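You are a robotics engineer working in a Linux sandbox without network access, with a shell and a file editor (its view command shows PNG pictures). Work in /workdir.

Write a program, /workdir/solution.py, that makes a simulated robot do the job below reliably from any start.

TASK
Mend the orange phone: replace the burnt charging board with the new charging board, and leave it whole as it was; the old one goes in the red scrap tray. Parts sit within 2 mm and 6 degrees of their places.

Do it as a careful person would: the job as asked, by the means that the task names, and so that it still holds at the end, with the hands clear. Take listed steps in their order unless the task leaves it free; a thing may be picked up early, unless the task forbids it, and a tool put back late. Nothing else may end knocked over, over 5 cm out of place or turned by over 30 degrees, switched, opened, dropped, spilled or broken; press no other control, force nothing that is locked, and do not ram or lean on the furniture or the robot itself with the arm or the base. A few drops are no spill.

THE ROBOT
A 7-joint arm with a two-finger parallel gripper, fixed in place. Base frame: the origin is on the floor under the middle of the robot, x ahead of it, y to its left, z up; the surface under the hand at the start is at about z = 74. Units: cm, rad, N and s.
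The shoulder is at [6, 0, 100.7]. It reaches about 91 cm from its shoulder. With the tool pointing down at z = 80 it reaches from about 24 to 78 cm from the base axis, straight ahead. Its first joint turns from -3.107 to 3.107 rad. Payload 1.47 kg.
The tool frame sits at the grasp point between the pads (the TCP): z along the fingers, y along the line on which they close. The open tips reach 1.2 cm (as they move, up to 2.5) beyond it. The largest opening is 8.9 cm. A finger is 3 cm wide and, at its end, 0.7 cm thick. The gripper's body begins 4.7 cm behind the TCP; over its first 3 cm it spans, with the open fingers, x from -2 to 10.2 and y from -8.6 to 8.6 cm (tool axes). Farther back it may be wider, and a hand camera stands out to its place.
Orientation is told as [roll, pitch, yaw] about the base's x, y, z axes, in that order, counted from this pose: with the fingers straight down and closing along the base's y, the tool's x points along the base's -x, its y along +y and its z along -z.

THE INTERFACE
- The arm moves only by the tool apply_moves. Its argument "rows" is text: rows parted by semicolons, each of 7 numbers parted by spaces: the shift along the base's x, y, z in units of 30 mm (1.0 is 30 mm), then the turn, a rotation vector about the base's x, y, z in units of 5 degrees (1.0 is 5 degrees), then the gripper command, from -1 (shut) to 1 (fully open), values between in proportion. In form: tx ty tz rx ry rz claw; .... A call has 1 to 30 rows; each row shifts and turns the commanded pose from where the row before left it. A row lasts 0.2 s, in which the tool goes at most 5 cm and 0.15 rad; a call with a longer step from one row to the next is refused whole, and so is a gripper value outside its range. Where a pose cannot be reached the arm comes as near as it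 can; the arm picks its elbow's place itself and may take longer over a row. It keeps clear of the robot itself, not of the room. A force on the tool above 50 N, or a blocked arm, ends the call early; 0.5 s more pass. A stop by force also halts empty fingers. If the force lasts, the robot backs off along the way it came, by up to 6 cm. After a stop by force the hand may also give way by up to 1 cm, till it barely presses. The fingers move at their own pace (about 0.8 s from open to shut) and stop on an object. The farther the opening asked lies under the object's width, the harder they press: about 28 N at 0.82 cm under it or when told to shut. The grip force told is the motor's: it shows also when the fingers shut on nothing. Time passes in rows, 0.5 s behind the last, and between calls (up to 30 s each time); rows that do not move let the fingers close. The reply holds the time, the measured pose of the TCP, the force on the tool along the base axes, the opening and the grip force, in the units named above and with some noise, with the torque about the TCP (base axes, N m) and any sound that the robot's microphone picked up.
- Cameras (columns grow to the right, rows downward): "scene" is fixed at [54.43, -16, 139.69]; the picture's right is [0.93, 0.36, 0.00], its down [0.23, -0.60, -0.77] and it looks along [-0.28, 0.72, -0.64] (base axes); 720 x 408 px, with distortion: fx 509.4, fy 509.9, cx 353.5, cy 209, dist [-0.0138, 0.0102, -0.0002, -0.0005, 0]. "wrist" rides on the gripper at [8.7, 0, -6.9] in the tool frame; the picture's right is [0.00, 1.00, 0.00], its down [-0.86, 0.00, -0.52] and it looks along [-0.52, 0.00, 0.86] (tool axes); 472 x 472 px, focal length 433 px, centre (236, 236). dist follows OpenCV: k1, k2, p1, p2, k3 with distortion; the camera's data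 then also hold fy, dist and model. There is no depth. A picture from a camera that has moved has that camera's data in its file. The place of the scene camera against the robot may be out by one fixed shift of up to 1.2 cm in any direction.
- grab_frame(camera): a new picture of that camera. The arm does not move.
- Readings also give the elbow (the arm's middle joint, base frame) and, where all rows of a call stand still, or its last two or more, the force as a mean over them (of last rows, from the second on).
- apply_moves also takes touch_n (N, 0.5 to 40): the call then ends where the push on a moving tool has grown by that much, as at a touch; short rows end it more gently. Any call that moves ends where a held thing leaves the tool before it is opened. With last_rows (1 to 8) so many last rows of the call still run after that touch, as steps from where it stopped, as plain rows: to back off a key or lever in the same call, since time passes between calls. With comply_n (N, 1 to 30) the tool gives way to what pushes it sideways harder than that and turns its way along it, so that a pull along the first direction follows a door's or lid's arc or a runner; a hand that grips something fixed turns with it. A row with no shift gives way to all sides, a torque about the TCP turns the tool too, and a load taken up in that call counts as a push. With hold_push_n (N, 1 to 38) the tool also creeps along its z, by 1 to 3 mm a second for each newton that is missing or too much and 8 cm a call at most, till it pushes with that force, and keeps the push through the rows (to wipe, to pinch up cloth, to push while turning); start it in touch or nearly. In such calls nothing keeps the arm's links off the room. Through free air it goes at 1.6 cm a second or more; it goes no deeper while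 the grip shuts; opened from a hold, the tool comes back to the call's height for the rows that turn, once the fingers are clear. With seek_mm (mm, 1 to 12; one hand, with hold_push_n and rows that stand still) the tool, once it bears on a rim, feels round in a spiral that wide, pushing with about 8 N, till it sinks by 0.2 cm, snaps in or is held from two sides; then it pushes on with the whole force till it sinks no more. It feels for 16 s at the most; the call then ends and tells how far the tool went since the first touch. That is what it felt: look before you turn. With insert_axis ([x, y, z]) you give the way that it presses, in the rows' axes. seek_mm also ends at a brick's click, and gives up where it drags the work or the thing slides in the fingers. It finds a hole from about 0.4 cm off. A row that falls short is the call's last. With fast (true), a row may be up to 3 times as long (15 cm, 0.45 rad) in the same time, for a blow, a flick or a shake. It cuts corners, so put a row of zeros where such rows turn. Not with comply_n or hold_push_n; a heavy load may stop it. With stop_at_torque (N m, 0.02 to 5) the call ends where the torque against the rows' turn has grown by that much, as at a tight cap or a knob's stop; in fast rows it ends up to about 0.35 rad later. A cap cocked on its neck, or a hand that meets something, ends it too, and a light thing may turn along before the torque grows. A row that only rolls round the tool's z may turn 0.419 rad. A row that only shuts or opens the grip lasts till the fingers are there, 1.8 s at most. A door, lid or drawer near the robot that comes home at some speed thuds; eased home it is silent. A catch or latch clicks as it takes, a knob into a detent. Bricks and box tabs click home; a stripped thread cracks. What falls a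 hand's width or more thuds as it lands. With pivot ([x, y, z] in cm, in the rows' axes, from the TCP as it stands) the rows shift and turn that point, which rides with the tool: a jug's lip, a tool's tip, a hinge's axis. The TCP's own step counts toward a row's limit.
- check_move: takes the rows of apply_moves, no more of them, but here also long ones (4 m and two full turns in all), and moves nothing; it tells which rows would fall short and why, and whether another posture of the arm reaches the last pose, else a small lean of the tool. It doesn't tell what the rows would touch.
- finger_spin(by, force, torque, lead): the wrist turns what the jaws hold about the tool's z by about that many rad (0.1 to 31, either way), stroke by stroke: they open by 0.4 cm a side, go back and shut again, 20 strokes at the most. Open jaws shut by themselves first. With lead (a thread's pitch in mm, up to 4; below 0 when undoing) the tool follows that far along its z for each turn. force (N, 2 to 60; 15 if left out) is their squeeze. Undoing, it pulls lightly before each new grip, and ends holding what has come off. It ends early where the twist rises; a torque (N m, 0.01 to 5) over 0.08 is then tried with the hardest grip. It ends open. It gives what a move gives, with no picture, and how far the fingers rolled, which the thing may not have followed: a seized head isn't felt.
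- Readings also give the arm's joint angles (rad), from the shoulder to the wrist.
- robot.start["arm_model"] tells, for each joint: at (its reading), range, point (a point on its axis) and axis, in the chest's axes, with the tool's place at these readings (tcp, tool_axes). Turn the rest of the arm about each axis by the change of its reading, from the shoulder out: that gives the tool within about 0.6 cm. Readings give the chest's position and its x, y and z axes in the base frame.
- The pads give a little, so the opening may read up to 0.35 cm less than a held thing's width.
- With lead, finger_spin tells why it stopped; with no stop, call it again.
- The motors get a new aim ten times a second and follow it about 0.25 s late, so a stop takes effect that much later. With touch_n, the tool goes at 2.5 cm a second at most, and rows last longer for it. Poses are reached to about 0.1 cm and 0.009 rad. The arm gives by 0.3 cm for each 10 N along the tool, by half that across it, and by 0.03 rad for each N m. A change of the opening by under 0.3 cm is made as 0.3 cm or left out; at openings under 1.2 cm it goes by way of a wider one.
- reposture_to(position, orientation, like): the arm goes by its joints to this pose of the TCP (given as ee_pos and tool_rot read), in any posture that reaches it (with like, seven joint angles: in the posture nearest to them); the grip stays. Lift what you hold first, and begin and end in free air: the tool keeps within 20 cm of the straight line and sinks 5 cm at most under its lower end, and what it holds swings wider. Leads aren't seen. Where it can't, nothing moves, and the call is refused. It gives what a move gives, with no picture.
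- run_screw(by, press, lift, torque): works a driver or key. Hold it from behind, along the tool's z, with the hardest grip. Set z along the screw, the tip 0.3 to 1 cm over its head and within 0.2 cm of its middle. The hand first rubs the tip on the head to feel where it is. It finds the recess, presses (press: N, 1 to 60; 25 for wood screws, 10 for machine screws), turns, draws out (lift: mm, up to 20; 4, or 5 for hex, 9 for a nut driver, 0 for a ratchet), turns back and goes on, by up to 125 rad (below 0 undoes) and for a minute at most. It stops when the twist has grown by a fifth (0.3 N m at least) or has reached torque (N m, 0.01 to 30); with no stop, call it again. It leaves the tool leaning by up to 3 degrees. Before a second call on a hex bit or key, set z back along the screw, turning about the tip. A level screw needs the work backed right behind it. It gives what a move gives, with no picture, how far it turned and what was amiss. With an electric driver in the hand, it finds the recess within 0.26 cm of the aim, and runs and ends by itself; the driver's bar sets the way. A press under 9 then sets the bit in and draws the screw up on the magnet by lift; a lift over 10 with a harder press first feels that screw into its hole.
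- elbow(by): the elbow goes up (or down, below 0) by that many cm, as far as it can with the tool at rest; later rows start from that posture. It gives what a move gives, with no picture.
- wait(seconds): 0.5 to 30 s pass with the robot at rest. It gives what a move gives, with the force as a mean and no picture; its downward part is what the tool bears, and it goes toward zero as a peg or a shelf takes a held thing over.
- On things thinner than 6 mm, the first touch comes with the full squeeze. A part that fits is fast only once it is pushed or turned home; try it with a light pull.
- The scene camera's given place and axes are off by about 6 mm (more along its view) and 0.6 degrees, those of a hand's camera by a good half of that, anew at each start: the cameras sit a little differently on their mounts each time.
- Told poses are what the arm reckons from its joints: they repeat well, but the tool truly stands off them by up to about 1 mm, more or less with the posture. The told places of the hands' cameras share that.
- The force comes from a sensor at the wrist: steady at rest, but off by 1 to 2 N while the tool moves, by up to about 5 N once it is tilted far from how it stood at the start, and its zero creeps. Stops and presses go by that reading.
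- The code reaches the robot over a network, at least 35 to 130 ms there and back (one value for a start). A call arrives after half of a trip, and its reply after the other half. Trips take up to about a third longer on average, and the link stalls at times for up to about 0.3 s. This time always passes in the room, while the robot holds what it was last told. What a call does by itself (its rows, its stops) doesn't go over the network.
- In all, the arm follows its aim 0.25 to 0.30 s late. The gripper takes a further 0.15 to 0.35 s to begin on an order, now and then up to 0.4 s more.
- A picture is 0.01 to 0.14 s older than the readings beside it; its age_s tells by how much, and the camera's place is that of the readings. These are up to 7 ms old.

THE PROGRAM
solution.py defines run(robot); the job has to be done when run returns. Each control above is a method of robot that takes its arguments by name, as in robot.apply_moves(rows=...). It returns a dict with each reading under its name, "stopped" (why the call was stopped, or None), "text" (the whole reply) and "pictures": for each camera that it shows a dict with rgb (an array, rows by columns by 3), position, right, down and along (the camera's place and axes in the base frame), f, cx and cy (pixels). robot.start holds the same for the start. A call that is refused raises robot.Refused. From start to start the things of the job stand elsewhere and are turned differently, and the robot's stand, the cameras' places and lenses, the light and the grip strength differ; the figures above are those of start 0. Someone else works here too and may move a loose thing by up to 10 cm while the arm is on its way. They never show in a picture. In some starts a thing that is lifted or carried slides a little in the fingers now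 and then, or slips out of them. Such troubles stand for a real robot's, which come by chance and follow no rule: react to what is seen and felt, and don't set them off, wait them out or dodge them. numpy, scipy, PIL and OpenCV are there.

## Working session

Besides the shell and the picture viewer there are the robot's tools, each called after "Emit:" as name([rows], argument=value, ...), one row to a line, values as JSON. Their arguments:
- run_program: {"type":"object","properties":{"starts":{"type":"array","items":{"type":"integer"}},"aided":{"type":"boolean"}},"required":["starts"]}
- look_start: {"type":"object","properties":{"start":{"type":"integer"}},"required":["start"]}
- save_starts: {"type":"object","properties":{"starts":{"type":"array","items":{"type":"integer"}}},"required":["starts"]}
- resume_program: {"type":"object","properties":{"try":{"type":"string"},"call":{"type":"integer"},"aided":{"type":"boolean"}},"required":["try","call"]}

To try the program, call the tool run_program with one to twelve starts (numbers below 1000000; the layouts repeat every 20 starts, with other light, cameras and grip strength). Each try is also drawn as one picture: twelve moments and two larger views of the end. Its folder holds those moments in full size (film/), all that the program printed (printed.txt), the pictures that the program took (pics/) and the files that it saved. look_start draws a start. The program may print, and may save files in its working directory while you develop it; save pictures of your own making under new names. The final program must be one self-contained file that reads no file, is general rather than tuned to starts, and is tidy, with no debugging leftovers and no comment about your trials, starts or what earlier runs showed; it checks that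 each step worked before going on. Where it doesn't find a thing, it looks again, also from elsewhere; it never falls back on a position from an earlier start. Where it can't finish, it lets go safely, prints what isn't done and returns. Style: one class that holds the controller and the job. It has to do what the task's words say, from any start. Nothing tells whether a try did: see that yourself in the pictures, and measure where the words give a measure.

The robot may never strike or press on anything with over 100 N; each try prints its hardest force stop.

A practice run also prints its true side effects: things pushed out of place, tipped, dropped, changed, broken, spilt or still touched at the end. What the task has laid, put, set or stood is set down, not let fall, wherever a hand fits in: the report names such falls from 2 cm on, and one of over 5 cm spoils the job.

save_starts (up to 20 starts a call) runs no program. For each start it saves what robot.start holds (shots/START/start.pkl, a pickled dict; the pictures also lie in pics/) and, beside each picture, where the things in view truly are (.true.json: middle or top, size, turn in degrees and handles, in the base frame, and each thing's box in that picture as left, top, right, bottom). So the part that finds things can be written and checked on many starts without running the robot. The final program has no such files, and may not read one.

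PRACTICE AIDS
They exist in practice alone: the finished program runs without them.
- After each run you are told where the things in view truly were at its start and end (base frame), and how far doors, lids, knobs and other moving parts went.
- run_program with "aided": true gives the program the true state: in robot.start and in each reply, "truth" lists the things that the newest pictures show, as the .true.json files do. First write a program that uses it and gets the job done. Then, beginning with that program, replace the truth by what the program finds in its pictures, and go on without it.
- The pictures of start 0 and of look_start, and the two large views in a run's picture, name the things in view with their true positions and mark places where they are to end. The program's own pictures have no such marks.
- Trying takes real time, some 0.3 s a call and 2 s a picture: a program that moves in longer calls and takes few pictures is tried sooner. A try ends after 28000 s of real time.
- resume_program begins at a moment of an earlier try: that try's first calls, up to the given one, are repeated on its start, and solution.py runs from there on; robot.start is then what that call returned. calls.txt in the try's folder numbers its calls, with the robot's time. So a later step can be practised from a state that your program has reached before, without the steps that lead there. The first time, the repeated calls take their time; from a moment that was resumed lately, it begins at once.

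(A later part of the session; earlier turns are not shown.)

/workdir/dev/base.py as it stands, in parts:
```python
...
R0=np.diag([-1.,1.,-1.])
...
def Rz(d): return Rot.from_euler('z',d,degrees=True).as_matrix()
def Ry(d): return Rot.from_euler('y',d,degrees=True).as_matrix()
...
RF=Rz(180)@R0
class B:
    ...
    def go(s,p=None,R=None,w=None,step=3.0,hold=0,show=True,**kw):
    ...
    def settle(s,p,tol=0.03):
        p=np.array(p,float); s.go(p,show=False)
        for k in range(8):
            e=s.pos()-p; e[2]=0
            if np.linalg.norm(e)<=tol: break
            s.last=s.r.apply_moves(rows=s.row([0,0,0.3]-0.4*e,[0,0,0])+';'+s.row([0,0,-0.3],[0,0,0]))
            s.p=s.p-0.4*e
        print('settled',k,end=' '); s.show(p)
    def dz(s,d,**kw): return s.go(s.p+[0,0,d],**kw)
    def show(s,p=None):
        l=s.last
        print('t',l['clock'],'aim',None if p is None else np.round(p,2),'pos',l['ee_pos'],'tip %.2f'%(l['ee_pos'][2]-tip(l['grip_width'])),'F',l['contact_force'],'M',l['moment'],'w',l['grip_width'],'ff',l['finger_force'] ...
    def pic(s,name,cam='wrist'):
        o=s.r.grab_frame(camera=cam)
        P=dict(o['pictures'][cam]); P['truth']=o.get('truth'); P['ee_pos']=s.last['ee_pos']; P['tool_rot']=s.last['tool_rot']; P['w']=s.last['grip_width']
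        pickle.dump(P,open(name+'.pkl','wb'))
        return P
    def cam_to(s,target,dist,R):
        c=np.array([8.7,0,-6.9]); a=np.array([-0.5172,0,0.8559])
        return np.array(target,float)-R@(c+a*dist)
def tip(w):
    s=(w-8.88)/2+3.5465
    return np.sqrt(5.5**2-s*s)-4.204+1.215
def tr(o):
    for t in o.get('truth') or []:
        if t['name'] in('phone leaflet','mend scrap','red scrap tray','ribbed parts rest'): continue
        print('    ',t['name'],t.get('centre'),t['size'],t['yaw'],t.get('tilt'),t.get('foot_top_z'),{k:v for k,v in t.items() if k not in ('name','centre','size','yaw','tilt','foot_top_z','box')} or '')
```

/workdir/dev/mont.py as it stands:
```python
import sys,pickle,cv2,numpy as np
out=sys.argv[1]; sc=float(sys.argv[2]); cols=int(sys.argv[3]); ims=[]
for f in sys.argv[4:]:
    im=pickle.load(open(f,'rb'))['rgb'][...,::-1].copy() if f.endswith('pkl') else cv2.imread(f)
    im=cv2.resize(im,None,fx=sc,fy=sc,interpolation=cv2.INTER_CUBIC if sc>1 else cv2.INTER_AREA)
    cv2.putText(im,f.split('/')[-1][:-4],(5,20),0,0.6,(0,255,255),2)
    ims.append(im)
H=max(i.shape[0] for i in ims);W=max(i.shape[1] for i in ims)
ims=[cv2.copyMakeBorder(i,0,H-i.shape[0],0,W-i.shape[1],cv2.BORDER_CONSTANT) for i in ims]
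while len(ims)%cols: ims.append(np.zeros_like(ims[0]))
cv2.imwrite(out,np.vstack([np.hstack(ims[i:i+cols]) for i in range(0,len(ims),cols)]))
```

```bash
cd /workdir; R=$(ls -d runs/* | tail -1); echo $R; head -c 2500 $R/printed.txt | cut -c1-190; python3 dev/mont.py pics/a.png 1.2 3 $R/b?.pkl $R/f?.pkl; tail -1 $R/calls.txt
```

```text
runs/006_start7
t 52.6 aim [46.2 14.  82. ] pos [46.16, 14.02, 81.92] tip 79.64 F [0.4, 0.0, 0.0] M [0.0, 0.05, -0.01] w 4.97 ff 0.0  
settled 0 t 53.4 aim [46.2 14.  80.2] pos [46.18, 13.99, 80.19] tip 77.91 F [0.4, 0.3, -0.1] M [-0.06, 0.06, -0.01] w 4.97 ff 0.0  
t 55.4 aim [46.2 14.  78.8] pos [46.2, 14.01, 79.76] tip 77.48 F [-0.3, -0.2, 0.5] M [0.01, -0.02, 0.0] w 4.97 ff 0.0 stopped in row 7: the force on the tool changed by as much a 
t 56.3 aim [46.2  14.   79.91] pos [46.2, 13.99, 79.88] tip 77.60 F [0.3, -0.3, 0.1] M [0.04, 0.04, -0.01] w 4.97 ff 0.0  
t 58.5 aim [46.2  14.   79.91] pos [46.21, 14.0, 79.93] tip 77.48 F [0.6, 0.5, 1.5] M [0.08, 0.0, -0.01] w 3.4 ff 0.6  
t 59.8 aim [46.2  14.   80.21] pos [46.17, 13.97, 80.15] tip 77.69 F [-0.1, 0.2, -0.2] M [-0.03, -0.01, 0.0] w 3.35 ff 0.2  
t 61.0 aim [46.2  14.   80.51] pos [46.15, 13.97, 80.56] tip 78.10 F [0.3, 0.4, -0.4] M [-0.06, 0.04, 0.0] w 3.35 ff 0.0  
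t 62.2 aim [46.2  14.   80.81] pos [46.21, 14.02, 80.78] tip 78.32 F [0.2, 0.2, 0.1] M [-0.05, 0.03, 0.0] w 3.35 ff 0.0  
t 63.0 aim [46.2  14.   83.81] pos [46.08, 13.97, 83.75] tip 81.29 F [0.2, 0.2, -0.4] M [-0.03, 0.04, -0.01] w 3.35 ff 0.1  
     new charging board [43.4, 1.2, 75.3] [4.6, 1.7, 0.3] 39.0 0 [75.1, 75.4] 
     white battery [46.2, 14.0, 77.2] [4.2, 4.8, 0.6] -90.0 0 [76.9, 77.5] 
     inner frame [47.0, 14.0, 77.0] [5.6, 11.6, 0.9] -90.0 0 [76.6, 77.5] 
     orange back cover [44.0, 28.0, 74.5] [5.9, 11.9, 1.1] -90.0 0 [74.0, 75.1] 
t 64.7 aim [34. 20. 83.] pos [33.96, 20.02, 83.03] tip 80.57 F [-0.4, 0.0, 0.3] M [0.01, -0.05, -0.01] w 3.35 ff 0.1  
t 65.6 aim [34.  20.  77.2] pos [33.96, 20.03, 77.16] tip 74.70 F [-0.2, 0.8, 0.2] M [-0.1, -0.04, 0.0] w 3.35 ff 0.1  
t 68.4 aim [34.  20.  75.8] pos [33.97, 20.02, 76.48] tip 74.02 F [0.0, -0.2, 0.1] M [0.01, 0.0, -0.01] w 3.35 ff 0.0 stopped in row 11: the force on the tool changed by as much  
t 70.3 aim [34.   20.   76.48] pos [33.97, 20.02, 76.49] tip 74.24 F [-0.2, -0.2, 0.1] M [0.03, -0.03, -0.01] w 5.16 ff 0.0  
t 71.3 aim [34.   20.   82.48] pos [33.97, 20.05, 82.49] tip 80.24 F [0.0, 0.2, 0.1] M [-0.03, 0.0, -0.01] w 5.16 ff 0.0  
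t 72.9 aim [47.09 14.   84.65] pos [47.12, 13.93, 84.57] tip 82.71 F [-0.5, 0.4, -0.3] M [-0.07, -0.08, -0.01] w 6.97 ff 0.1  
     new charging board [43.4, 1.2, 75.3] [4.6, 1.7, 0.3] 39.0 0 [75.1, 75.4] 
     white battery [46.2, 14.0, 77.2] [4.2, 4.8, 0.6] -90.0 0 [76.9, 77.5] 
     inner frame [47.0, 14.0, 77.0] [5.6, 11.6, 0.9] -90.0 0 [76.6, 77
72 84.2 s grab_frame
```

View /workdir/pics/a.png

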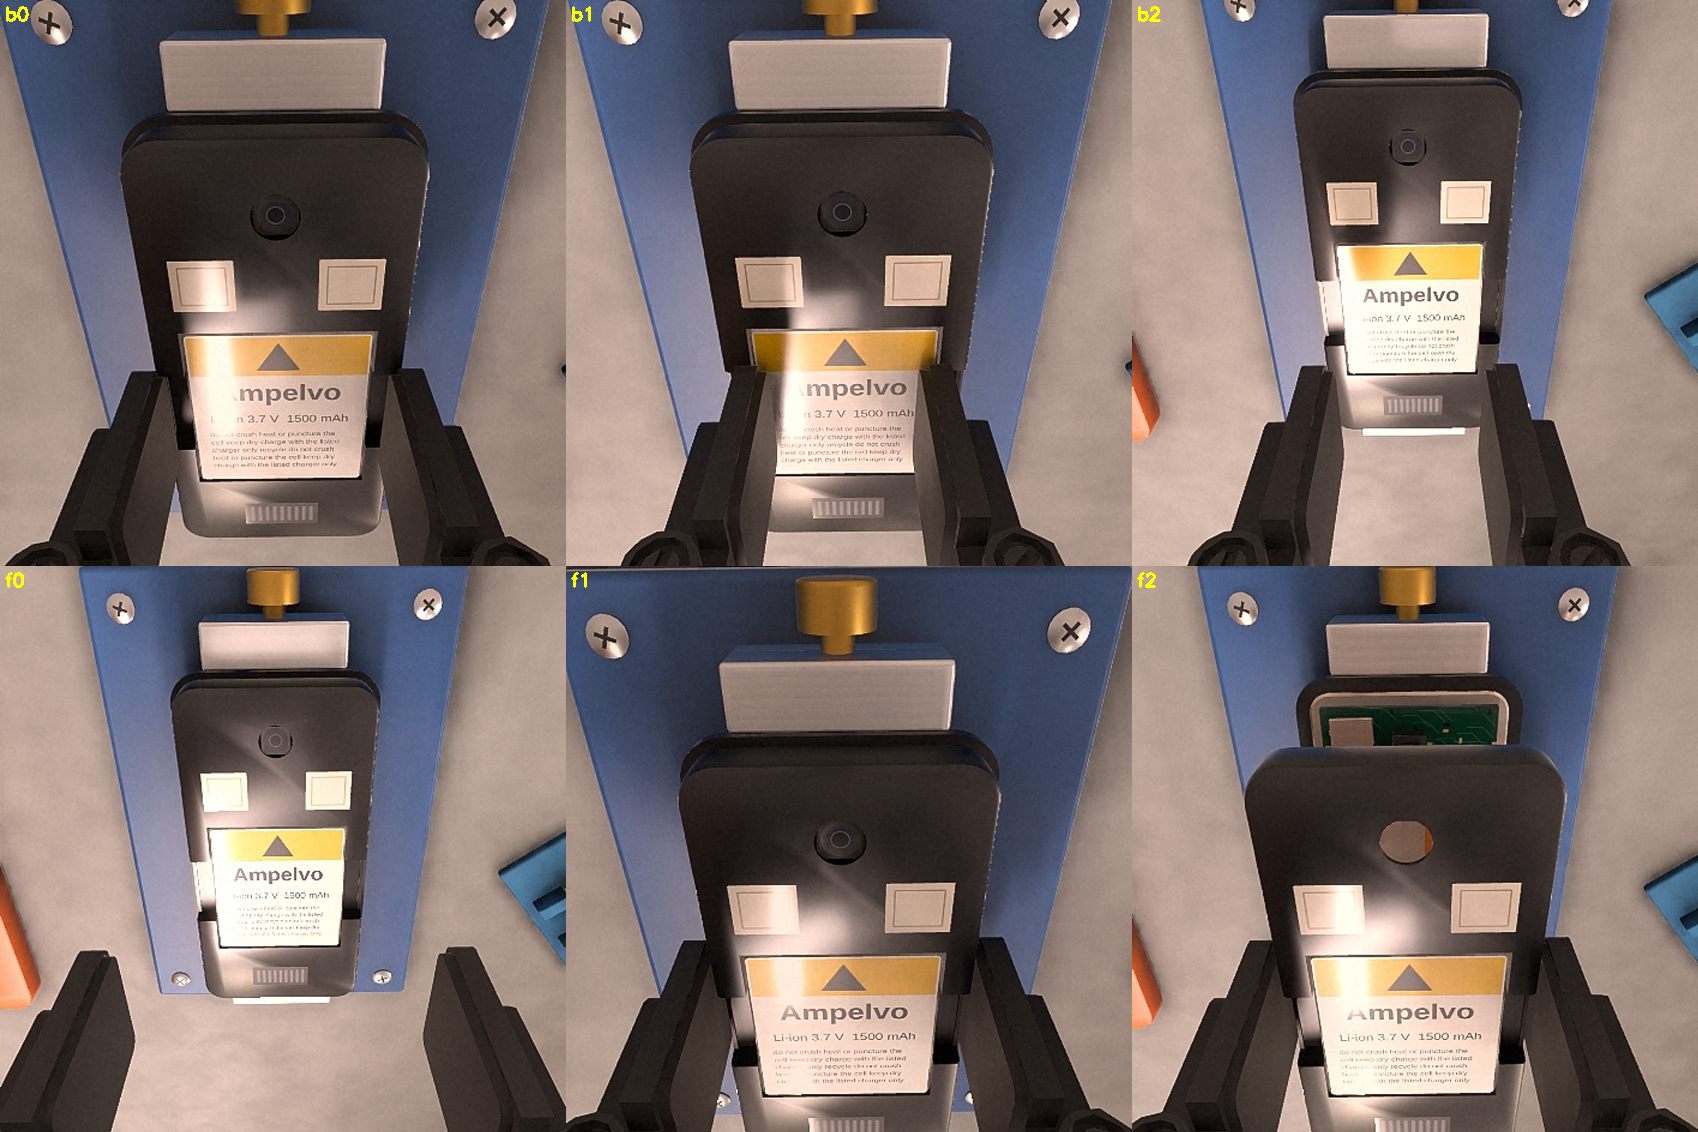

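```bash
cd /workdir; cat > dev/e6.py <<'EOF'
def run(robot):
    b=B(robot,w=4.7); R=RF
    b.go([33,22,83],R); b.go([33,22,77.0]); b.go([33,22,75.8],step=0.1,touch_n=2); b.go(w=7,hold=3); b.dz(6)
    b.go(b.cam_to([33,22,75],17,R),R,w=7.0); tr(b.pic('f3'))
    b.go(b.cam_to([45,14,77],17,R),R,w=7.0); tr(b.pic('s0'))
    b.go([42.4,14,81]); b.pic('s1')
    R1=R@Ry(31)
    b.go(b.cam_to([46,14,77],17,R1),R1); (b.pic('s2'))
    R1=Rz(100)@R0@Ry(-20)
    b.go(b.cam_to([43,14,77],17,R1),R1);b.go(b.cam_to([43,14,77],14,R1),R1); (b.pic('s3'))
    b.go([42.4,14,84],R,w=5.6)
    b.settle([42.4,14,80.0])
    b.go([42.4,14,77.05+tip(4.6)]);b.go(w=3.7,hold=4); b.pic('s4')
    for i in range(4): b.dz(0.25,step=0.1)
    b.dz(2); tr(b.pic('s5'))
EOF
cat dev/base.py dev/e6.py > solution.py
```

```text
(no output)
```

Emit:
resume_program(try="006_start7", call=72, aided=true)

```text
start 7: the program ran to its end; ended at 118 s after 30 calls; force stops 0; side effects: mend speaker is still touched; picture: runs/007_start7/film.png
truly, at the start (base frame, cm): new charging board middle [43.4, 1.2, 75.3], turned 39.0 degrees; inner frame middle [47.0, 14.0, 77.0], turned -90.0 degrees; orange back cover middle [47.0, 14.0, 77.1], turned -90.0 degrees; mend scrap top [51.5, 41.0, 74.4], turned -87.0 degrees; ribbed parts rest middle [47.2, -3.5, 74.5], turned -51.0 degrees; phone leaflet middle [70.5, 11.9, 87.3], turned -94.0 degrees; red scrap tray middle [51.5, 41.0, 75.2], turned -87.0 degrees
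truly, at the end (base frame, cm): new charging board middle [43.4, 1.2, 75.3], turned 39.0 degrees; loudspeaker middle [42.4, 14.1, 80.0], turned -90.0 degrees; white battery middle [32.2, 22.0, 74.6], turned -90.0 degrees; inner frame middle [33.0, 22.0, 74.5], turned -90.0 degrees; orange back cover middle [44.0, 28.0, 74.5], turned -90.0 degrees; burnt charging board middle [42.4, 14.0, 76.8], turned -90.0 degrees; ribbed parts rest middle [47.2, -3.5, 74.5], turned -51.0 degrees; phone leaflet middle [70.5, 11.9, 87.3], turned -94.0 degrees; red scrap tray middle [51.5, 41.0, 75.2], turned -87.0 degrees
4] 
     loudspeaker [42.4, 14.0, 77.2] [4.2, 1.6, 0.4] -90.0 0 [77.0, 77.3] 
     white battery [32.2, 22.0, 74.6] [4.2, 4.8, 0.6] -90.0 0 [74.3, 74.9] 
     inner frame [33.0, 22.0, 74.5] [5.6, 11.6, 0.9] -90.0 0 [74.0, 74.9] 
     orange back cover [44.0, 28.0, 74.5] [5.9, 11.9, 1.1] -90.0 0 [74.0, 75.1] 
     burnt charging board [42.4, 14.0, 76.8] [4.6, 1.7, 0.3] -90.0 0 [76.6, 77.0] 
t 96.1 aim [42.4 14.  81. ] pos [42.33, 14.06, 80.99] tip 79.15 F [-0.5, -0.4, 0.1] M [0.06, -0.07, 0.0] w 7.05 ff 0.0  
t 98.0 aim [42.14 14.   83.61] pos [42.07, 14.01, 83.63] tip 81.79 F [0.3, 0.4, -0.3] M [-0.07, 0.01, -0.04] w 7.05 ff 0.1  
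t 101.5 aim [43.47 11.34 84.16] pos [43.38, 11.41, 84.06] tip 82.22 F [-0.2, 0.1, 0.3] M [-0.02, -0.02, -0.01] w 7.05 ff 0.0  
t 102.5 aim [43.06 13.64 82.28] pos [43.04, 13.68, 82.27] tip 80.43 F [0.2, 0.0, 0.5] M [-0.03, 0.0, 0.0] w 7.05 ff 0.0  
t 105.6 aim [42.4 14.  84. ] pos [42.22, 14.11, 83.92] tip 81.76 F [-0.1, 0.1, 0.0] M [-0.02, -0.01, -0.01] w 5.64 ff 0.1  
settled 3 t 109.5 aim [42.4 14.  80. ] pos [42.39, 14.01, 79.88] tip 77.72 F [-0.3, 0.2, 0.0] M [-0.02, -0.05, -0.01] w 5.64 ff 0.1  
t 110.3 aim [42.4  14.   79.38] pos [42.33, 14.08, 79.26] tip 77.10 F [-0.2, -0.1, 0.1] M [0.01, -0.03, 0.0] w 5.64 ff 0.0  
t 112.3 aim [42.4  14.   79.38] pos [42.32, 14.02, 79.36] tip 76.98 F [0.5, -2.2, 2.6] M [-0.02, -0.08, -0.01] w 4.21 ff 18.3  
t 113.6 aim [42.4  14.   79.63] pos [42.29, 14.01, 79.43] tip 77.05 F [1.0, -0.7, -0.7] M [0.05, -0.05, 0.01] w 4.21 ff 18.3  
t 114.8 aim [42.4  14.   79.88] pos [42.28, 14.02, 79.75] tip 77.37 F [0.0, -0.2, -0.2] M [0.02, 0.01, -0.01] w 4.21 ff 18.3  
t 116.0 aim [42.4  14.   80.13] pos [42.29, 14.02, 79.99] tip 77.61 F [-0.2, 0.0, 0.2] M [0.0, -0.02, -0.01] w 4.21 ff 17.7  
t 117.2 aim [42.4  14.   80.38] pos [42.26, 14.02, 80.19] tip 77.81 F [-0.1, 0.1, -0.2] M [-0.02, -0.02, 0.0] w 4.21 ff 18.3  
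t 118.0 aim [42.4  14.   82.38] pos [42.26, 14.09, 82.25] tip 79.87 F [0.1, 0.2, -0.2] M [-0.03, 0.01, 0.01] w 4.21 ff 18.0  
     new charging board [43.4, 1.2, 75.3] [4.6, 1.7, 0.3] 39.0 0 [75.1, 75.4] 
     loudspeaker [42.3, 14.1, 80.0] [4.2, 1.6, 0.4] -90.0 0 [79.9, 80.2] 
     white battery [32.2, 22.0, 74.6] [4.2, 4.8, 0.6] -90.0 0 [74.3, 74.9] 
     inner frame [33.0, 22.0, 74.5] [5.6, 11.6, 0.9] -90.0 0 [74.0, 74.9] 
     orange back cover [44.0, 28.0, 74.5] [5.9, 11.9, 1.1] -90.0 0 [74.0, 75.1] 
     burnt charging board [42.4, 14.0, 76.8] [4.6, 1.7, 0.3] -90.0 0 [76.6, 77.0]
```

```bash
cd /workdir; R=$(ls -d runs/* | tail -1); echo $R; head -c 1500 $R/printed.txt | cut -c1-190; python3 dev/mont.py pics/a.png 1.4 3 $R/s[0-5].pkl; tail -1 $R/calls.txt
```

```text
runs/007_start7
t 86.0 aim [33. 22. 83.] pos [32.9, 22.0, 82.98] tip 80.81 F [-0.1, 0.2, -0.1] M [-0.03, -0.03, 0.01] w 5.59 ff 24.2  
t 87.0 aim [33. 22. 77.] pos [32.94, 22.02, 76.89] tip 74.72 F [0.1, -0.1, -0.3] M [0.03, 0.0, -0.01] w 5.59 ff 24.3  
t 89.6 aim [33.  22.  75.8] pos [32.92, 22.03, 76.29] tip 74.12 F [-0.2, 0.3, 0.0] M [-0.04, -0.03, 0.01] w 5.59 ff 24.2 stopped in row 10: the force on the tool changed by as much  
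t 91.4 aim [33.   22.   76.29] pos [32.92, 22.03, 76.28] tip 74.44 F [0.0, 0.0, 0.1] M [0.0, -0.01, 0.01] w 7.05 ff 0.0  
t 92.4 aim [33.   22.   82.29] pos [32.9, 22.02, 82.36] tip 80.52 F [0.0, -0.1, 0.2] M [0.02, 0.01, -0.01] w 7.05 ff 0.1  
t 93.2 aim [33.09 22.   82.65] pos [33.01, 21.94, 82.66] tip 80.82 F [-0.1, 0.1, -0.2] M [-0.01, -0.02, 0.0] w 7.05 ff 0.0  
     new charging board [43.4, 1.2, 75.3] [4.6, 1.7, 0.3] 39.0 0 [75.1, 75.4] 
     white battery [32.2, 22.0, 74.6] [4.2, 4.8, 0.6] -90.0 0 [74.3, 74.9] 
     inner frame [33.0, 22.0, 74.5] [5.6, 11.6, 0.9] -90.0 0 [74.0, 74.9] 
     orange back cover [44.0, 28.0, 74.5] [5.9, 11.9, 1.1] -90.0 0 [74.0, 75.1] 
t 95.0 aim [45.09 14.   84.65] pos [45.01, 13.91, 84.67] tip 82.83 F [0.0, 0.0, 0.0] M [0.0, -0.01, -0.02] w 7.05 ff 0.0  
     new charging board [43.4, 1.2, 75.3] [4.6, 1.7, 0.3] 39.0 0 [75.1, 75.4] 
     loudspeaker [42.4, 14.0, 77.2] [4.2, 1.6, 0.4] -90.0 0 [77.0, 77.3] 
     white battery [32.2, 22.0, 74.6] [4.2, 4.8, 0.6] -90.0 0 [74.3, 74.9] 
     inner frame [33.0, 22.0, 74.5] [5.6, 11.6
102 118.1 s grab_frame
```

View /workdir/pics/a.png

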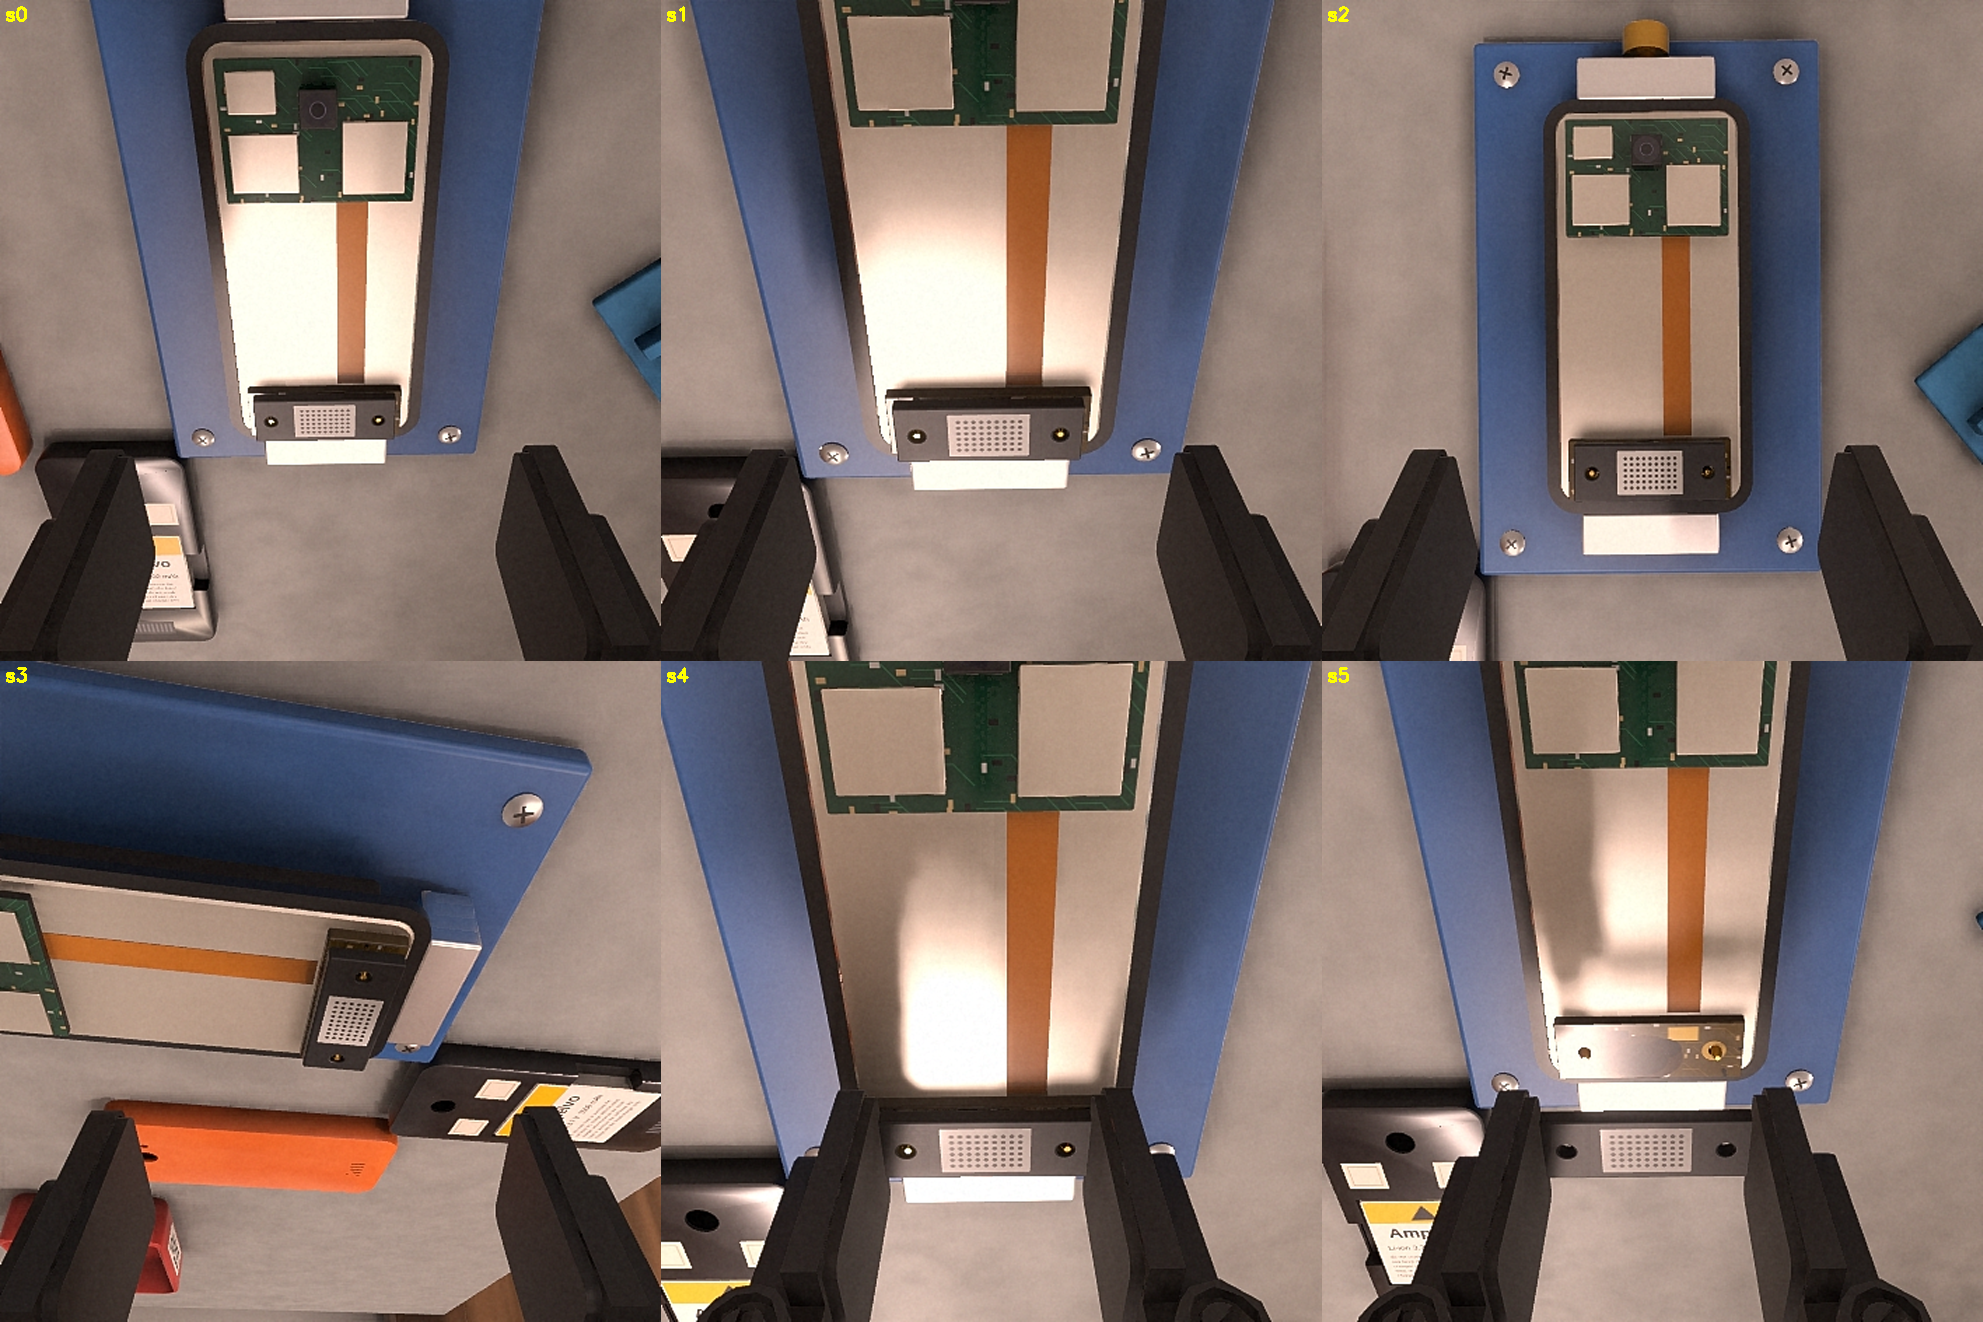

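```bash
cd /workdir; cat > dev/e7.py <<'EOF'
def run(robot):
    b=B(robot,w=3.7); R=RF
    b.go([33,12,82],R); b.go([33,12,77.0]); b.go([33,12,75.8],step=0.1,touch_n=2); b.go(w=5.2,hold=3); b.dz(6)
    tr(b.pic('t0'))
    b.go([42.4,14,82],w=5.4); b.settle([42.4,14,80.0])
    b.go([42.4,14,78.5],step=0.1,touch_n=2)
    b.dz(0.15)
    b.go(w=3.7,hold=4); b.pic('t1')
    for i in range(4): b.dz(0.25,step=0.1)
    b.dz(2); tr(b.pic('t2'))
    b.go([51.5,41,82]); b.go([51.5,41,78]); b.go([51.5,41,76],step=0.1,touch_n=2); b.go(w=5.4,hold=3); b.dz(6); tr(b.pic('t3'))
    b.go([42.4,14,83]); b.go([42.4,14,80.5]);  b.pic('t4')
    R1=Rz(100)@R0@Ry(-30)
    b.go(b.cam_to([42.4,14,77],18,R1),R1);b.go(b.cam_to([42.4,14,77],14,R1),R1); (b.pic('t5'))
    b.go([42.4,14,85],R)
    R2=Rz(129)@R
    b.go([43.4,1.2,83],R2); b.pic('t6')
    b.settle([43.4,1.2,79]); b.go([43.4,1.2,75.15+tip(4.6)]); b.go(w=3.7,hold=4); b.pic('t7')
    b.dz(1,step=0.3); b.dz(4); b.go([42.4,14,82],R); b.settle([42.4,14,80.2]); tr(b.pic('t8'))
EOF
cat dev/base.py dev/e7.py > solution.py
```

```text
(no output)
```

Emit:
resume_program(try="007_start7", call=102, aided=true)

```text
start 7: the program ran to its end; ended at 191 s after 56 calls; force stops 0; side effects: none; picture: runs/008_start7/film.png
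truly, at the start (base frame, cm): new charging board middle [43.4, 1.2, 75.3], turned 39.0 degrees; inner frame middle [47.0, 14.0, 77.0], turned -90.0 degrees; orange back cover middle [47.0, 14.0, 77.1], turned -90.0 degrees; mend scrap top [51.5, 41.0, 74.4], turned -87.0 degrees; ribbed parts rest middle [47.2, -3.5, 74.5], turned -51.0 degrees; phone leaflet middle [70.5, 11.9, 87.3], turned -94.0 degrees; red scrap tray middle [51.5, 41.0, 75.2], turned -87.0 degrees
truly, at the end (base frame, cm): new charging board middle [43.3, 1.1, 75.3], turned 38.0 degrees; loudspeaker middle [33.1, 12.0, 74.2], turned -90.0 degrees; white battery middle [32.2, 22.0, 74.6], turned -90.0 degrees; inner frame middle [33.0, 22.0, 74.5], turned -90.0 degrees; orange back cover middle [44.0, 28.0, 74.5], turned -90.0 degrees; burnt charging board middle [51.5, 41.0, 74.6], turned -90.0 degrees; mend scrap top [51.5, 41.0, 74.4], turned -87.0 degrees; ribbed parts rest middle [47.2, -3.5, 74.5], turned -51.0 degrees; phone leaflet middle [70.5, 11.9, 87.3], turned -94.0 degrees; red scrap tray middle [51.5, 41.0, 75.2], turned -87.0 degrees
 0.3] 39.0 0 [75.1, 75.4] 
     loudspeaker [33.1, 12.0, 74.2] [4.2, 1.6, 0.4] -90.0 0 [74.0, 74.3] 
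     white battery [32.2, 22.0, 74.6] [4.2, 4.8, 0.6] -90.0 0 [74.3, 74.9] 
     inner frame [33.0, 22.0, 74.5] [5.6, 11.6, 0.9] -90.0 0 [74.0, 74.9] 
     orange back cover [44.0, 28.0, 74.5] [5.9, 11.9, 1.1] -90.0 0 [74.0, 75.1] 
     burnt charging board [51.5, 41.0, 74.6] [4.6, 1.7, 0.3] -90.0 0 [74.4, 74.7] 
t 156.8 aim [42.4 14.  83. ] pos [42.33, 13.99, 83.03] tip 80.82 F [-0.2, -0.1, 0.1] M [-0.01, -0.02, 0.0] w 5.4 ff 0.1  
t 157.6 aim [42.4 14.  80.5] pos [42.36, 14.04, 80.52] tip 78.31 F [-0.1, 0.1, 0.2] M [-0.01, -0.03, -0.01] w 5.4 ff 0.0  
t 160.7 aim [43.23  9.29 84.06] pos [43.25, 9.31, 84.14] tip 81.93 F [-0.2, 0.4, 0.2] M [-0.07, -0.04, -0.01] w 5.4 ff 0.1  
t 161.7 aim [42.62 12.74 82.13] pos [42.67, 12.79, 82.2] tip 79.99 F [0.3, 0.2, 0.9] M [-0.07, 0.02, 0.03] w 5.4 ff 0.1  
t 164.7 aim [42.4 14.  85. ] pos [42.38, 13.97, 85.07] tip 82.86 F [0.0, -0.1, -0.3] M [0.02, 0.01, -0.01] w 5.4 ff 0.0  
t 168.9 aim [43.4  1.2 83. ] pos [43.46, 1.17, 83.1] tip 80.89 F [-0.1, 0.4, 0.3] M [-0.06, 0.0, -0.01] w 5.4 ff 0.0  
settled 5 t 175.0 aim [43.4  1.2 79. ] pos [43.39, 1.21, 79.14] tip 76.93 F [-0.2, 0.4, -0.1] M [-0.06, -0.04, 0.0] w 5.4 ff 0.0  
t 175.8 aim [43.4   1.2  77.48] pos [43.44, 1.16, 77.55] tip 75.34 F [0.3, 0.2, -0.1] M [-0.04, 0.04, -0.02] w 5.4 ff 0.0  
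t 177.8 aim [43.4   1.2  77.48] pos [43.61, 1.25, 77.82] tip 75.40 F [-0.2, 0.7, 5.4] M [0.0, 0.02, -0.02] w 3.73 ff 0.8  
t 179.2 aim [43.4   1.2  78.48] pos [43.44, 1.15, 78.56] tip 76.14 F [0.0, 0.0, -0.1] M [0.01, 0.0, -0.01] w 3.73 ff 0.1  
t 180.2 aim [43.4   1.2  82.48] pos [43.45, 1.16, 82.55] tip 80.13 F [-0.5, -0.1, -0.4] M [0.03, -0.06, -0.01] w 3.73 ff 0.1  
t 184.4 aim [42.4 14.  82. ] pos [42.38, 14.05, 82.0] tip 79.58 F [-0.2, -0.2, -0.1] M [0.03, -0.02, -0.01] w 3.73 ff 0.0  
settled 6 t 191.2 aim [42.4 14.  80.2] pos [42.42, 14.02, 80.25] tip 77.83 F [-0.3, 0.0, -0.1] M [0.0, -0.05, 0.0] w 3.73 ff 0.1  
     new charging board [43.3, 1.1, 75.3] [4.6, 1.7, 0.3] 38.0 0 [75.1, 75.4] 
     loudspeaker [33.1, 12.0, 74.2] [4.2, 1.6, 0.4] -90.0 0 [74.0, 74.3] 
     white battery [32.2, 22.0, 74.6] [4.2, 4.8, 0.6] -90.0 0 [74.3, 74.9] 
     inner frame [33.0, 22.0, 74.5] [5.6, 11.6, 0.9] -90.0 0 [74.0, 74.9] 
     orange back cover [44.0, 28.0, 74.5] [5.9, 11.9, 1.1] -90.0 0 [74.0, 75.1] 
     burnt charging board [51.5, 41.0, 74.6] [4.6, 1.7, 0.3] -90.0 0 [74.4, 74.7]
```

```bash
cd /workdir; R=$(ls -d runs/* | tail -1); echo $R; grep -v '^   ' $R/printed.txt | head -22 | cut -c1-150; python3 dev/mont.py pics/a.png 1.3 3 $R/t?.pkl; tail -1 $R/calls.txt
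```

```text
runs/008_start7
t 119.5 aim [33. 12. 82.] pos [32.97, 11.99, 82.01] tip 79.63 F [0.3, 0.4, -0.3] M [-0.06, 0.03, 0.0] w 4.21 ff 18.3  
t 120.5 aim [33. 12. 77.] pos [33.03, 12.0, 77.01] tip 74.63 F [-0.2, 0.0, -0.2] M [-0.01, -0.03, -0.01] w 4.21 ff 18.4  
t 122.9 aim [33.  12.  75.8] pos [32.98, 12.0, 76.39] tip 74.01 F [0.0, 0.0, 0.3] M [0.01, -0.03, -0.01] w 4.21 ff 18.3 stopped in row 9: the force on
t 124.7 aim [33.   12.   76.39] pos [32.98, 12.0, 76.39] tip 74.15 F [-0.1, 0.3, 0.1] M [-0.04, -0.03, -0.01] w 5.21 ff 0.0  
t 125.7 aim [33.   12.   82.39] pos [32.89, 11.96, 82.42] tip 80.18 F [-0.1, 0.2, -0.1] M [-0.02, -0.02, -0.01] w 5.21 ff 0.1  
t 127.3 aim [42.4 14.  82. ] pos [42.42, 13.96, 81.96] tip 79.77 F [-0.5, 0.0, -0.2] M [-0.01, -0.06, 0.0] w 5.51 ff 0.1  
settled 3 t 131.1 aim [42.4 14.  80. ] pos [42.39, 13.98, 80.0] tip 77.81 F [-0.3, -0.2, 0.1] M [0.03, -0.04, -0.01] w 5.51 ff 0.1  
t 134.8 aim [42.4 14.  78.5] pos [42.41, 14.05, 78.77] tip 76.53 F [-1.3, -1.7, 4.7] M [-0.3, -0.02, -0.02] w 5.21 ff 4.4 stopped in row 16: the force
t 136.2 aim [42.4  14.01 78.92] pos [42.42, 13.97, 78.83] tip 76.62 F [-0.1, 0.1, 0.1] M [-0.02, -0.01, 0.0] w 5.4 ff 0.1  
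t 138.4 aim [42.4  14.01 78.92] pos [42.45, 14.02, 78.99] tip 76.66 F [-0.2, 0.0, 2.9] M [-0.04, -0.01, -0.02] w 4.59 ff 22.4  
t 139.6 aim [42.4  14.01 79.17] pos [42.39, 14.01, 79.09] tip 76.76 F [0.1, -0.2, -0.1] M [-0.02, -0.01, -0.01] w 4.59 ff 23.3  
t 140.8 aim [42.4  14.01 79.42] pos [42.39, 14.03, 79.35] tip 77.02 F [-0.1, -0.1, -0.1] M [0.03, -0.05, 0.0] w 4.59 ff 23.2  
t 142.0 aim [42.4  14.01 79.67] pos [42.37, 14.02, 79.6] tip 77.27 F [0.0, 0.0, 0.1] M [0.01, 0.0, -0.01] w 4.59 ff 22.4  
t 143.2 aim [42.4  14.01 79.92] pos [42.4, 14.02, 79.83] tip 77.50 F [-0.4, -0.1, 0.2] M [0.02, -0.06, -0.01] w 4.59 ff 23.3  
t 144.0 aim [42.4  14.01 81.92] pos [42.35, 13.98, 81.84] tip 79.51 F [-0.6, -0.2, -0.1] M [0.03, -0.09, 0.0] w 4.59 ff 23.1  
t 146.7 aim [51.5 41.  82. ] pos [51.54, 41.06, 81.95] tip 79.62 F [-0.1, 0.7, -0.1] M [-0.07, -0.03, 0.0] w 4.59 ff 22.7  
t 147.7 aim [51.5 41.  78. ] pos [51.53, 41.04, 77.99] tip 75.66 F [-0.2, 0.2, 0.3] M [-0.03, -0.04, -0.01] w 4.59 ff 23.2  
t 151.3 aim [51.5 41.  76. ] pos [51.53, 41.04, 76.74] tip 74.41 F [-0.2, -0.2, -0.1] M [0.03, -0.04, 0.0] w 4.59 ff 23.4 stopped in row 15: the force
t 153.1 aim [51.5  41.   76.74] pos [51.51, 41.02, 76.74] tip 74.53 F [-0.1, 0.0, 0.0] M [0.01, -0.02, 0.0] w 5.4 ff 0.0  
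t 154.1 aim [51.5  41.   82.74] pos [51.48, 40.98, 82.62] tip 80.41 F [-0.4, 0.1, -0.1] M [-0.01, -0.06, -0.01] w 5.4 ff 0.0  
t 156.8 aim [42.4 14.  83. ] pos [42.33, 13.99, 83.03] tip 80.82 F [-0.2, -0.1, 0.1] M [-0.01, -0.02, 0.0] w 5.4 ff 0.1  
t 157.6 aim [42.4 14.  80.5] pos [42.36, 14.04, 80.52] tip 78.31 F [-0.1, 0.1, 0.2] M [-0.01, -0.03, -0.01] w 5.4 ff 0.0  
158 191.3 s grab_frame
```

View /workdir/pics/a.png

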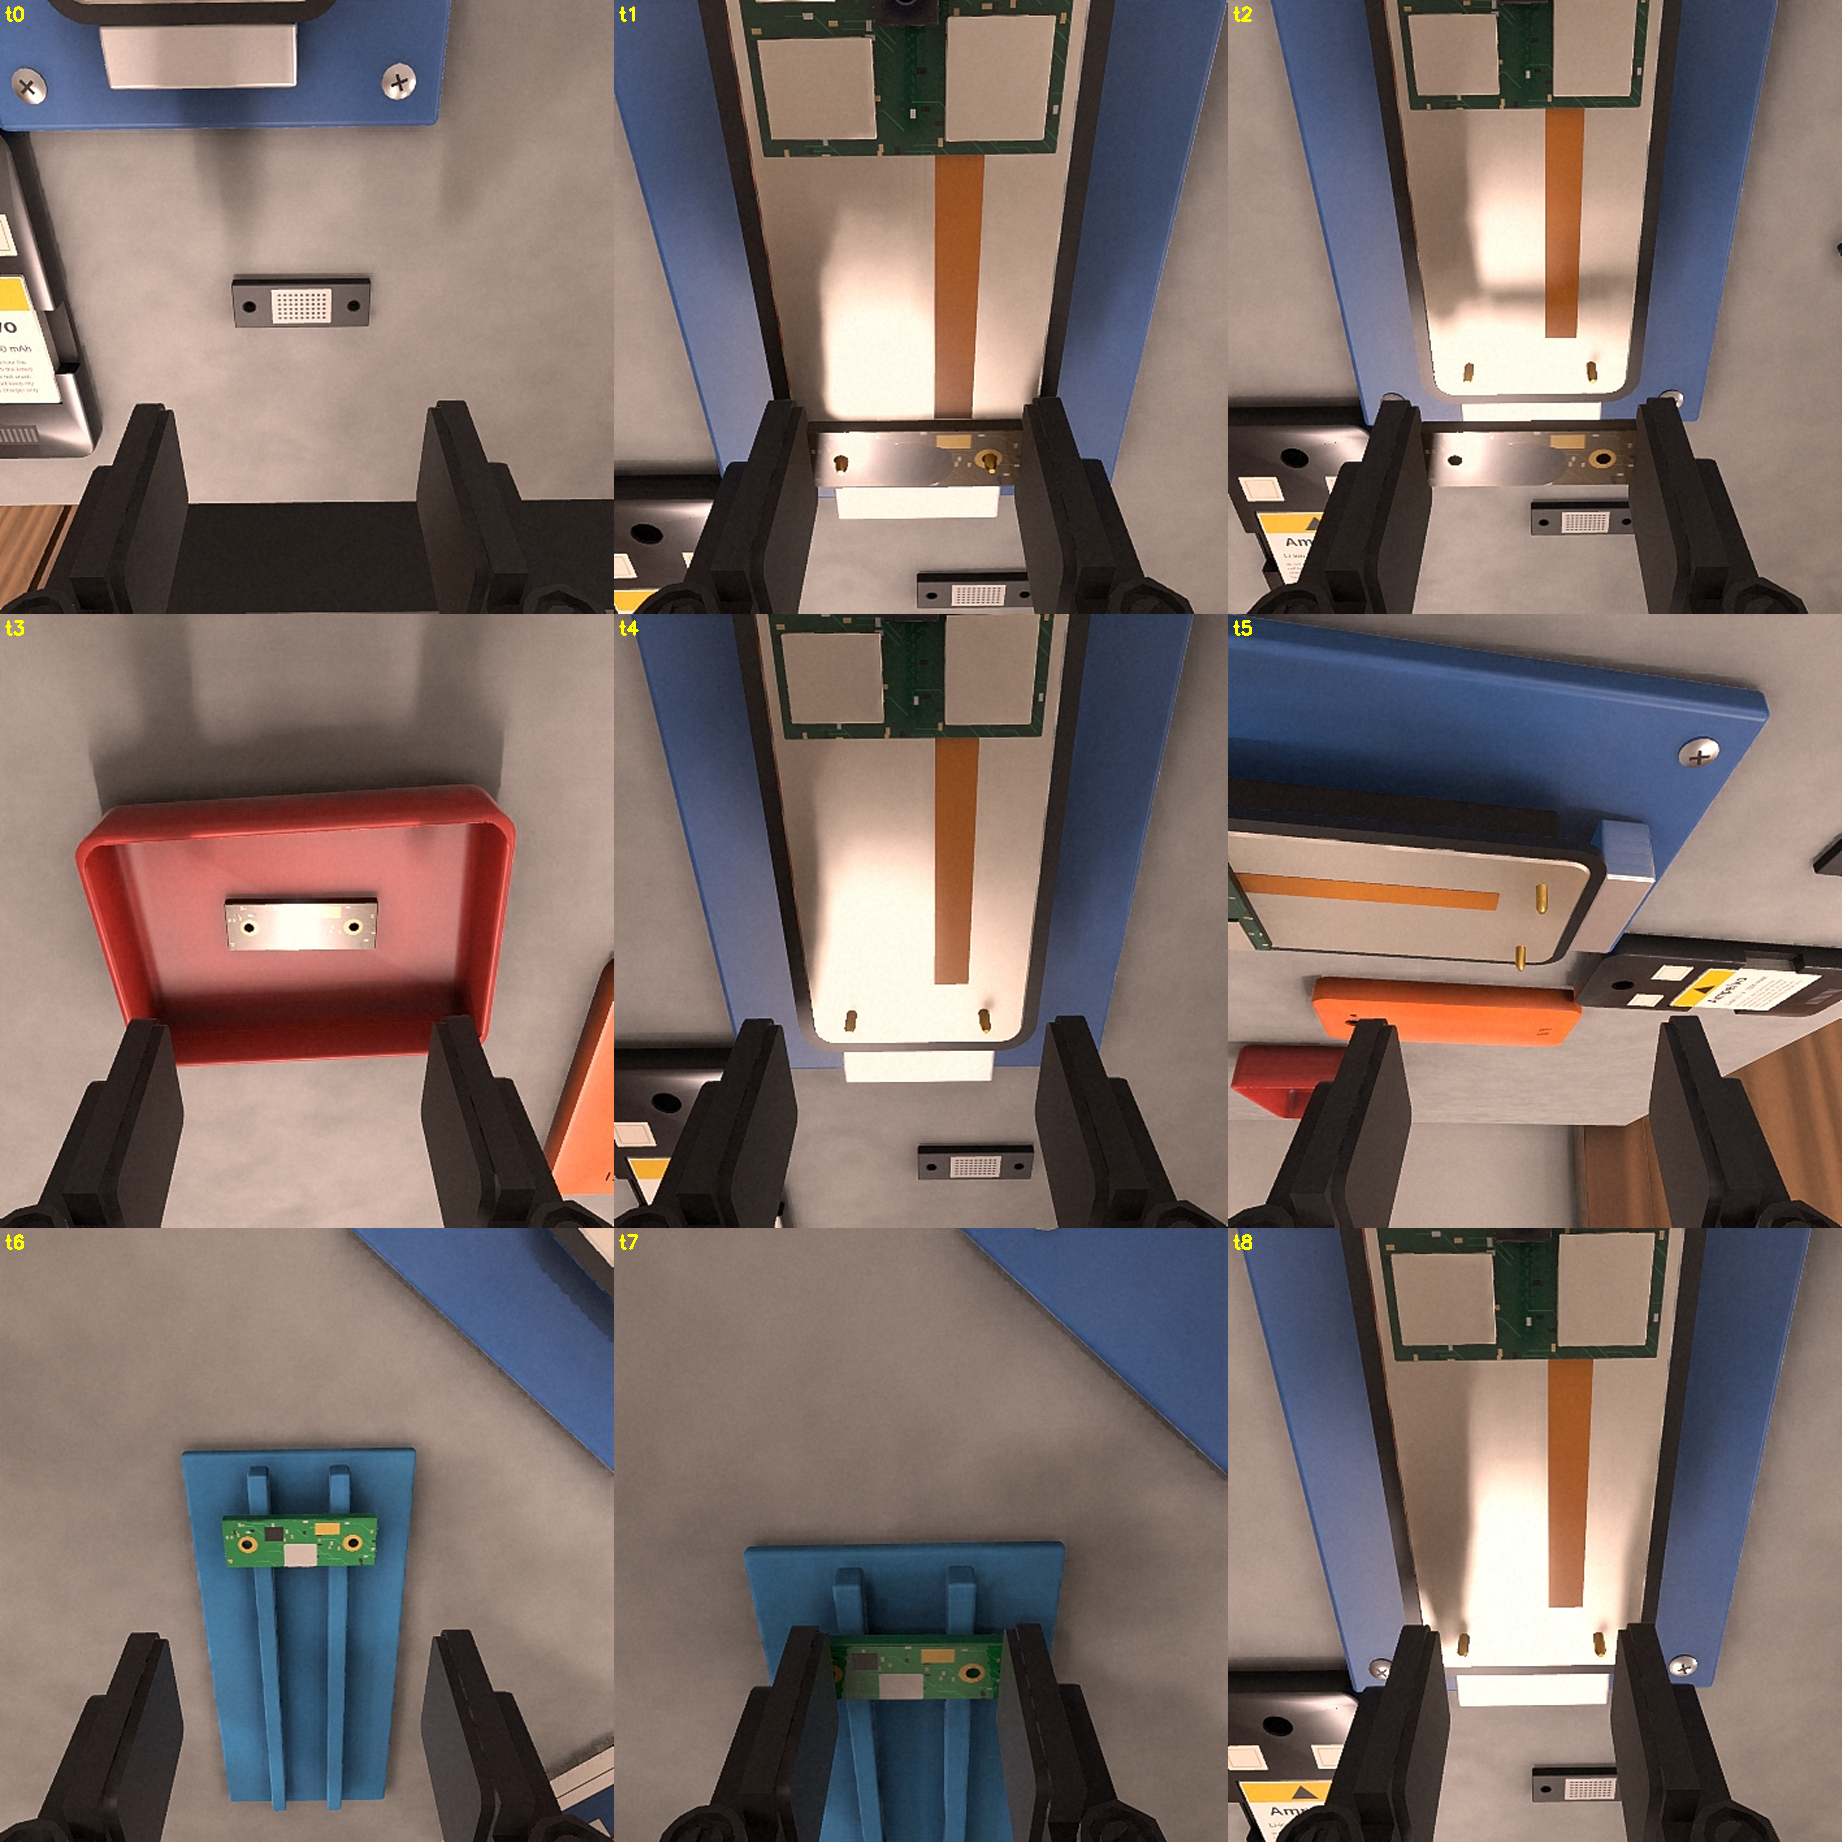

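```bash
cd /workdir; cat > dev/e8.py <<'EOF'
def run(robot):
    b=B(robot,w=5.4); R=RF
    R2=Rz(128)@R
    b.go([42.4,14,83],R);b.go([43.3,1.1,83],R2)
    b.settle([43.3,1.1,79]); b.go([43.3,1.1,74.9+tip(4.6)]); b.go(w=3.7,hold=4); b.pic('t7')
    b.dz(1,step=0.3); b.dz(4); b.go([42.4,14,82],R); b.settle([42.4,14,80.0]); tr(b.pic('t8'))
    for dx,dy in [(0,0),(0.05,0),(0.1,0),(0.15,0),(0.2,0),(-0.05,0),(-0.1,0),(-0.15,0),(-0.2,0),(0,0.1),(0,0.2),(0,-0.1),(0,-0.2)]:
        print('---',dx,dy)
        b.go([42.4+dx,14+dy,79.9],show=False)
        b.show()
        b.go([42.4+dx,14+dy,78.7],step=0.1,touch_n=3)
        if (dx,dy)==(0,0): b.pic('t9')
        b.dz(1,step=0.3,show=False)
    tr(b.pic('t6'))
EOF
cat dev/base.py dev/e8.py > solution.py
```

```text
(no output)
```

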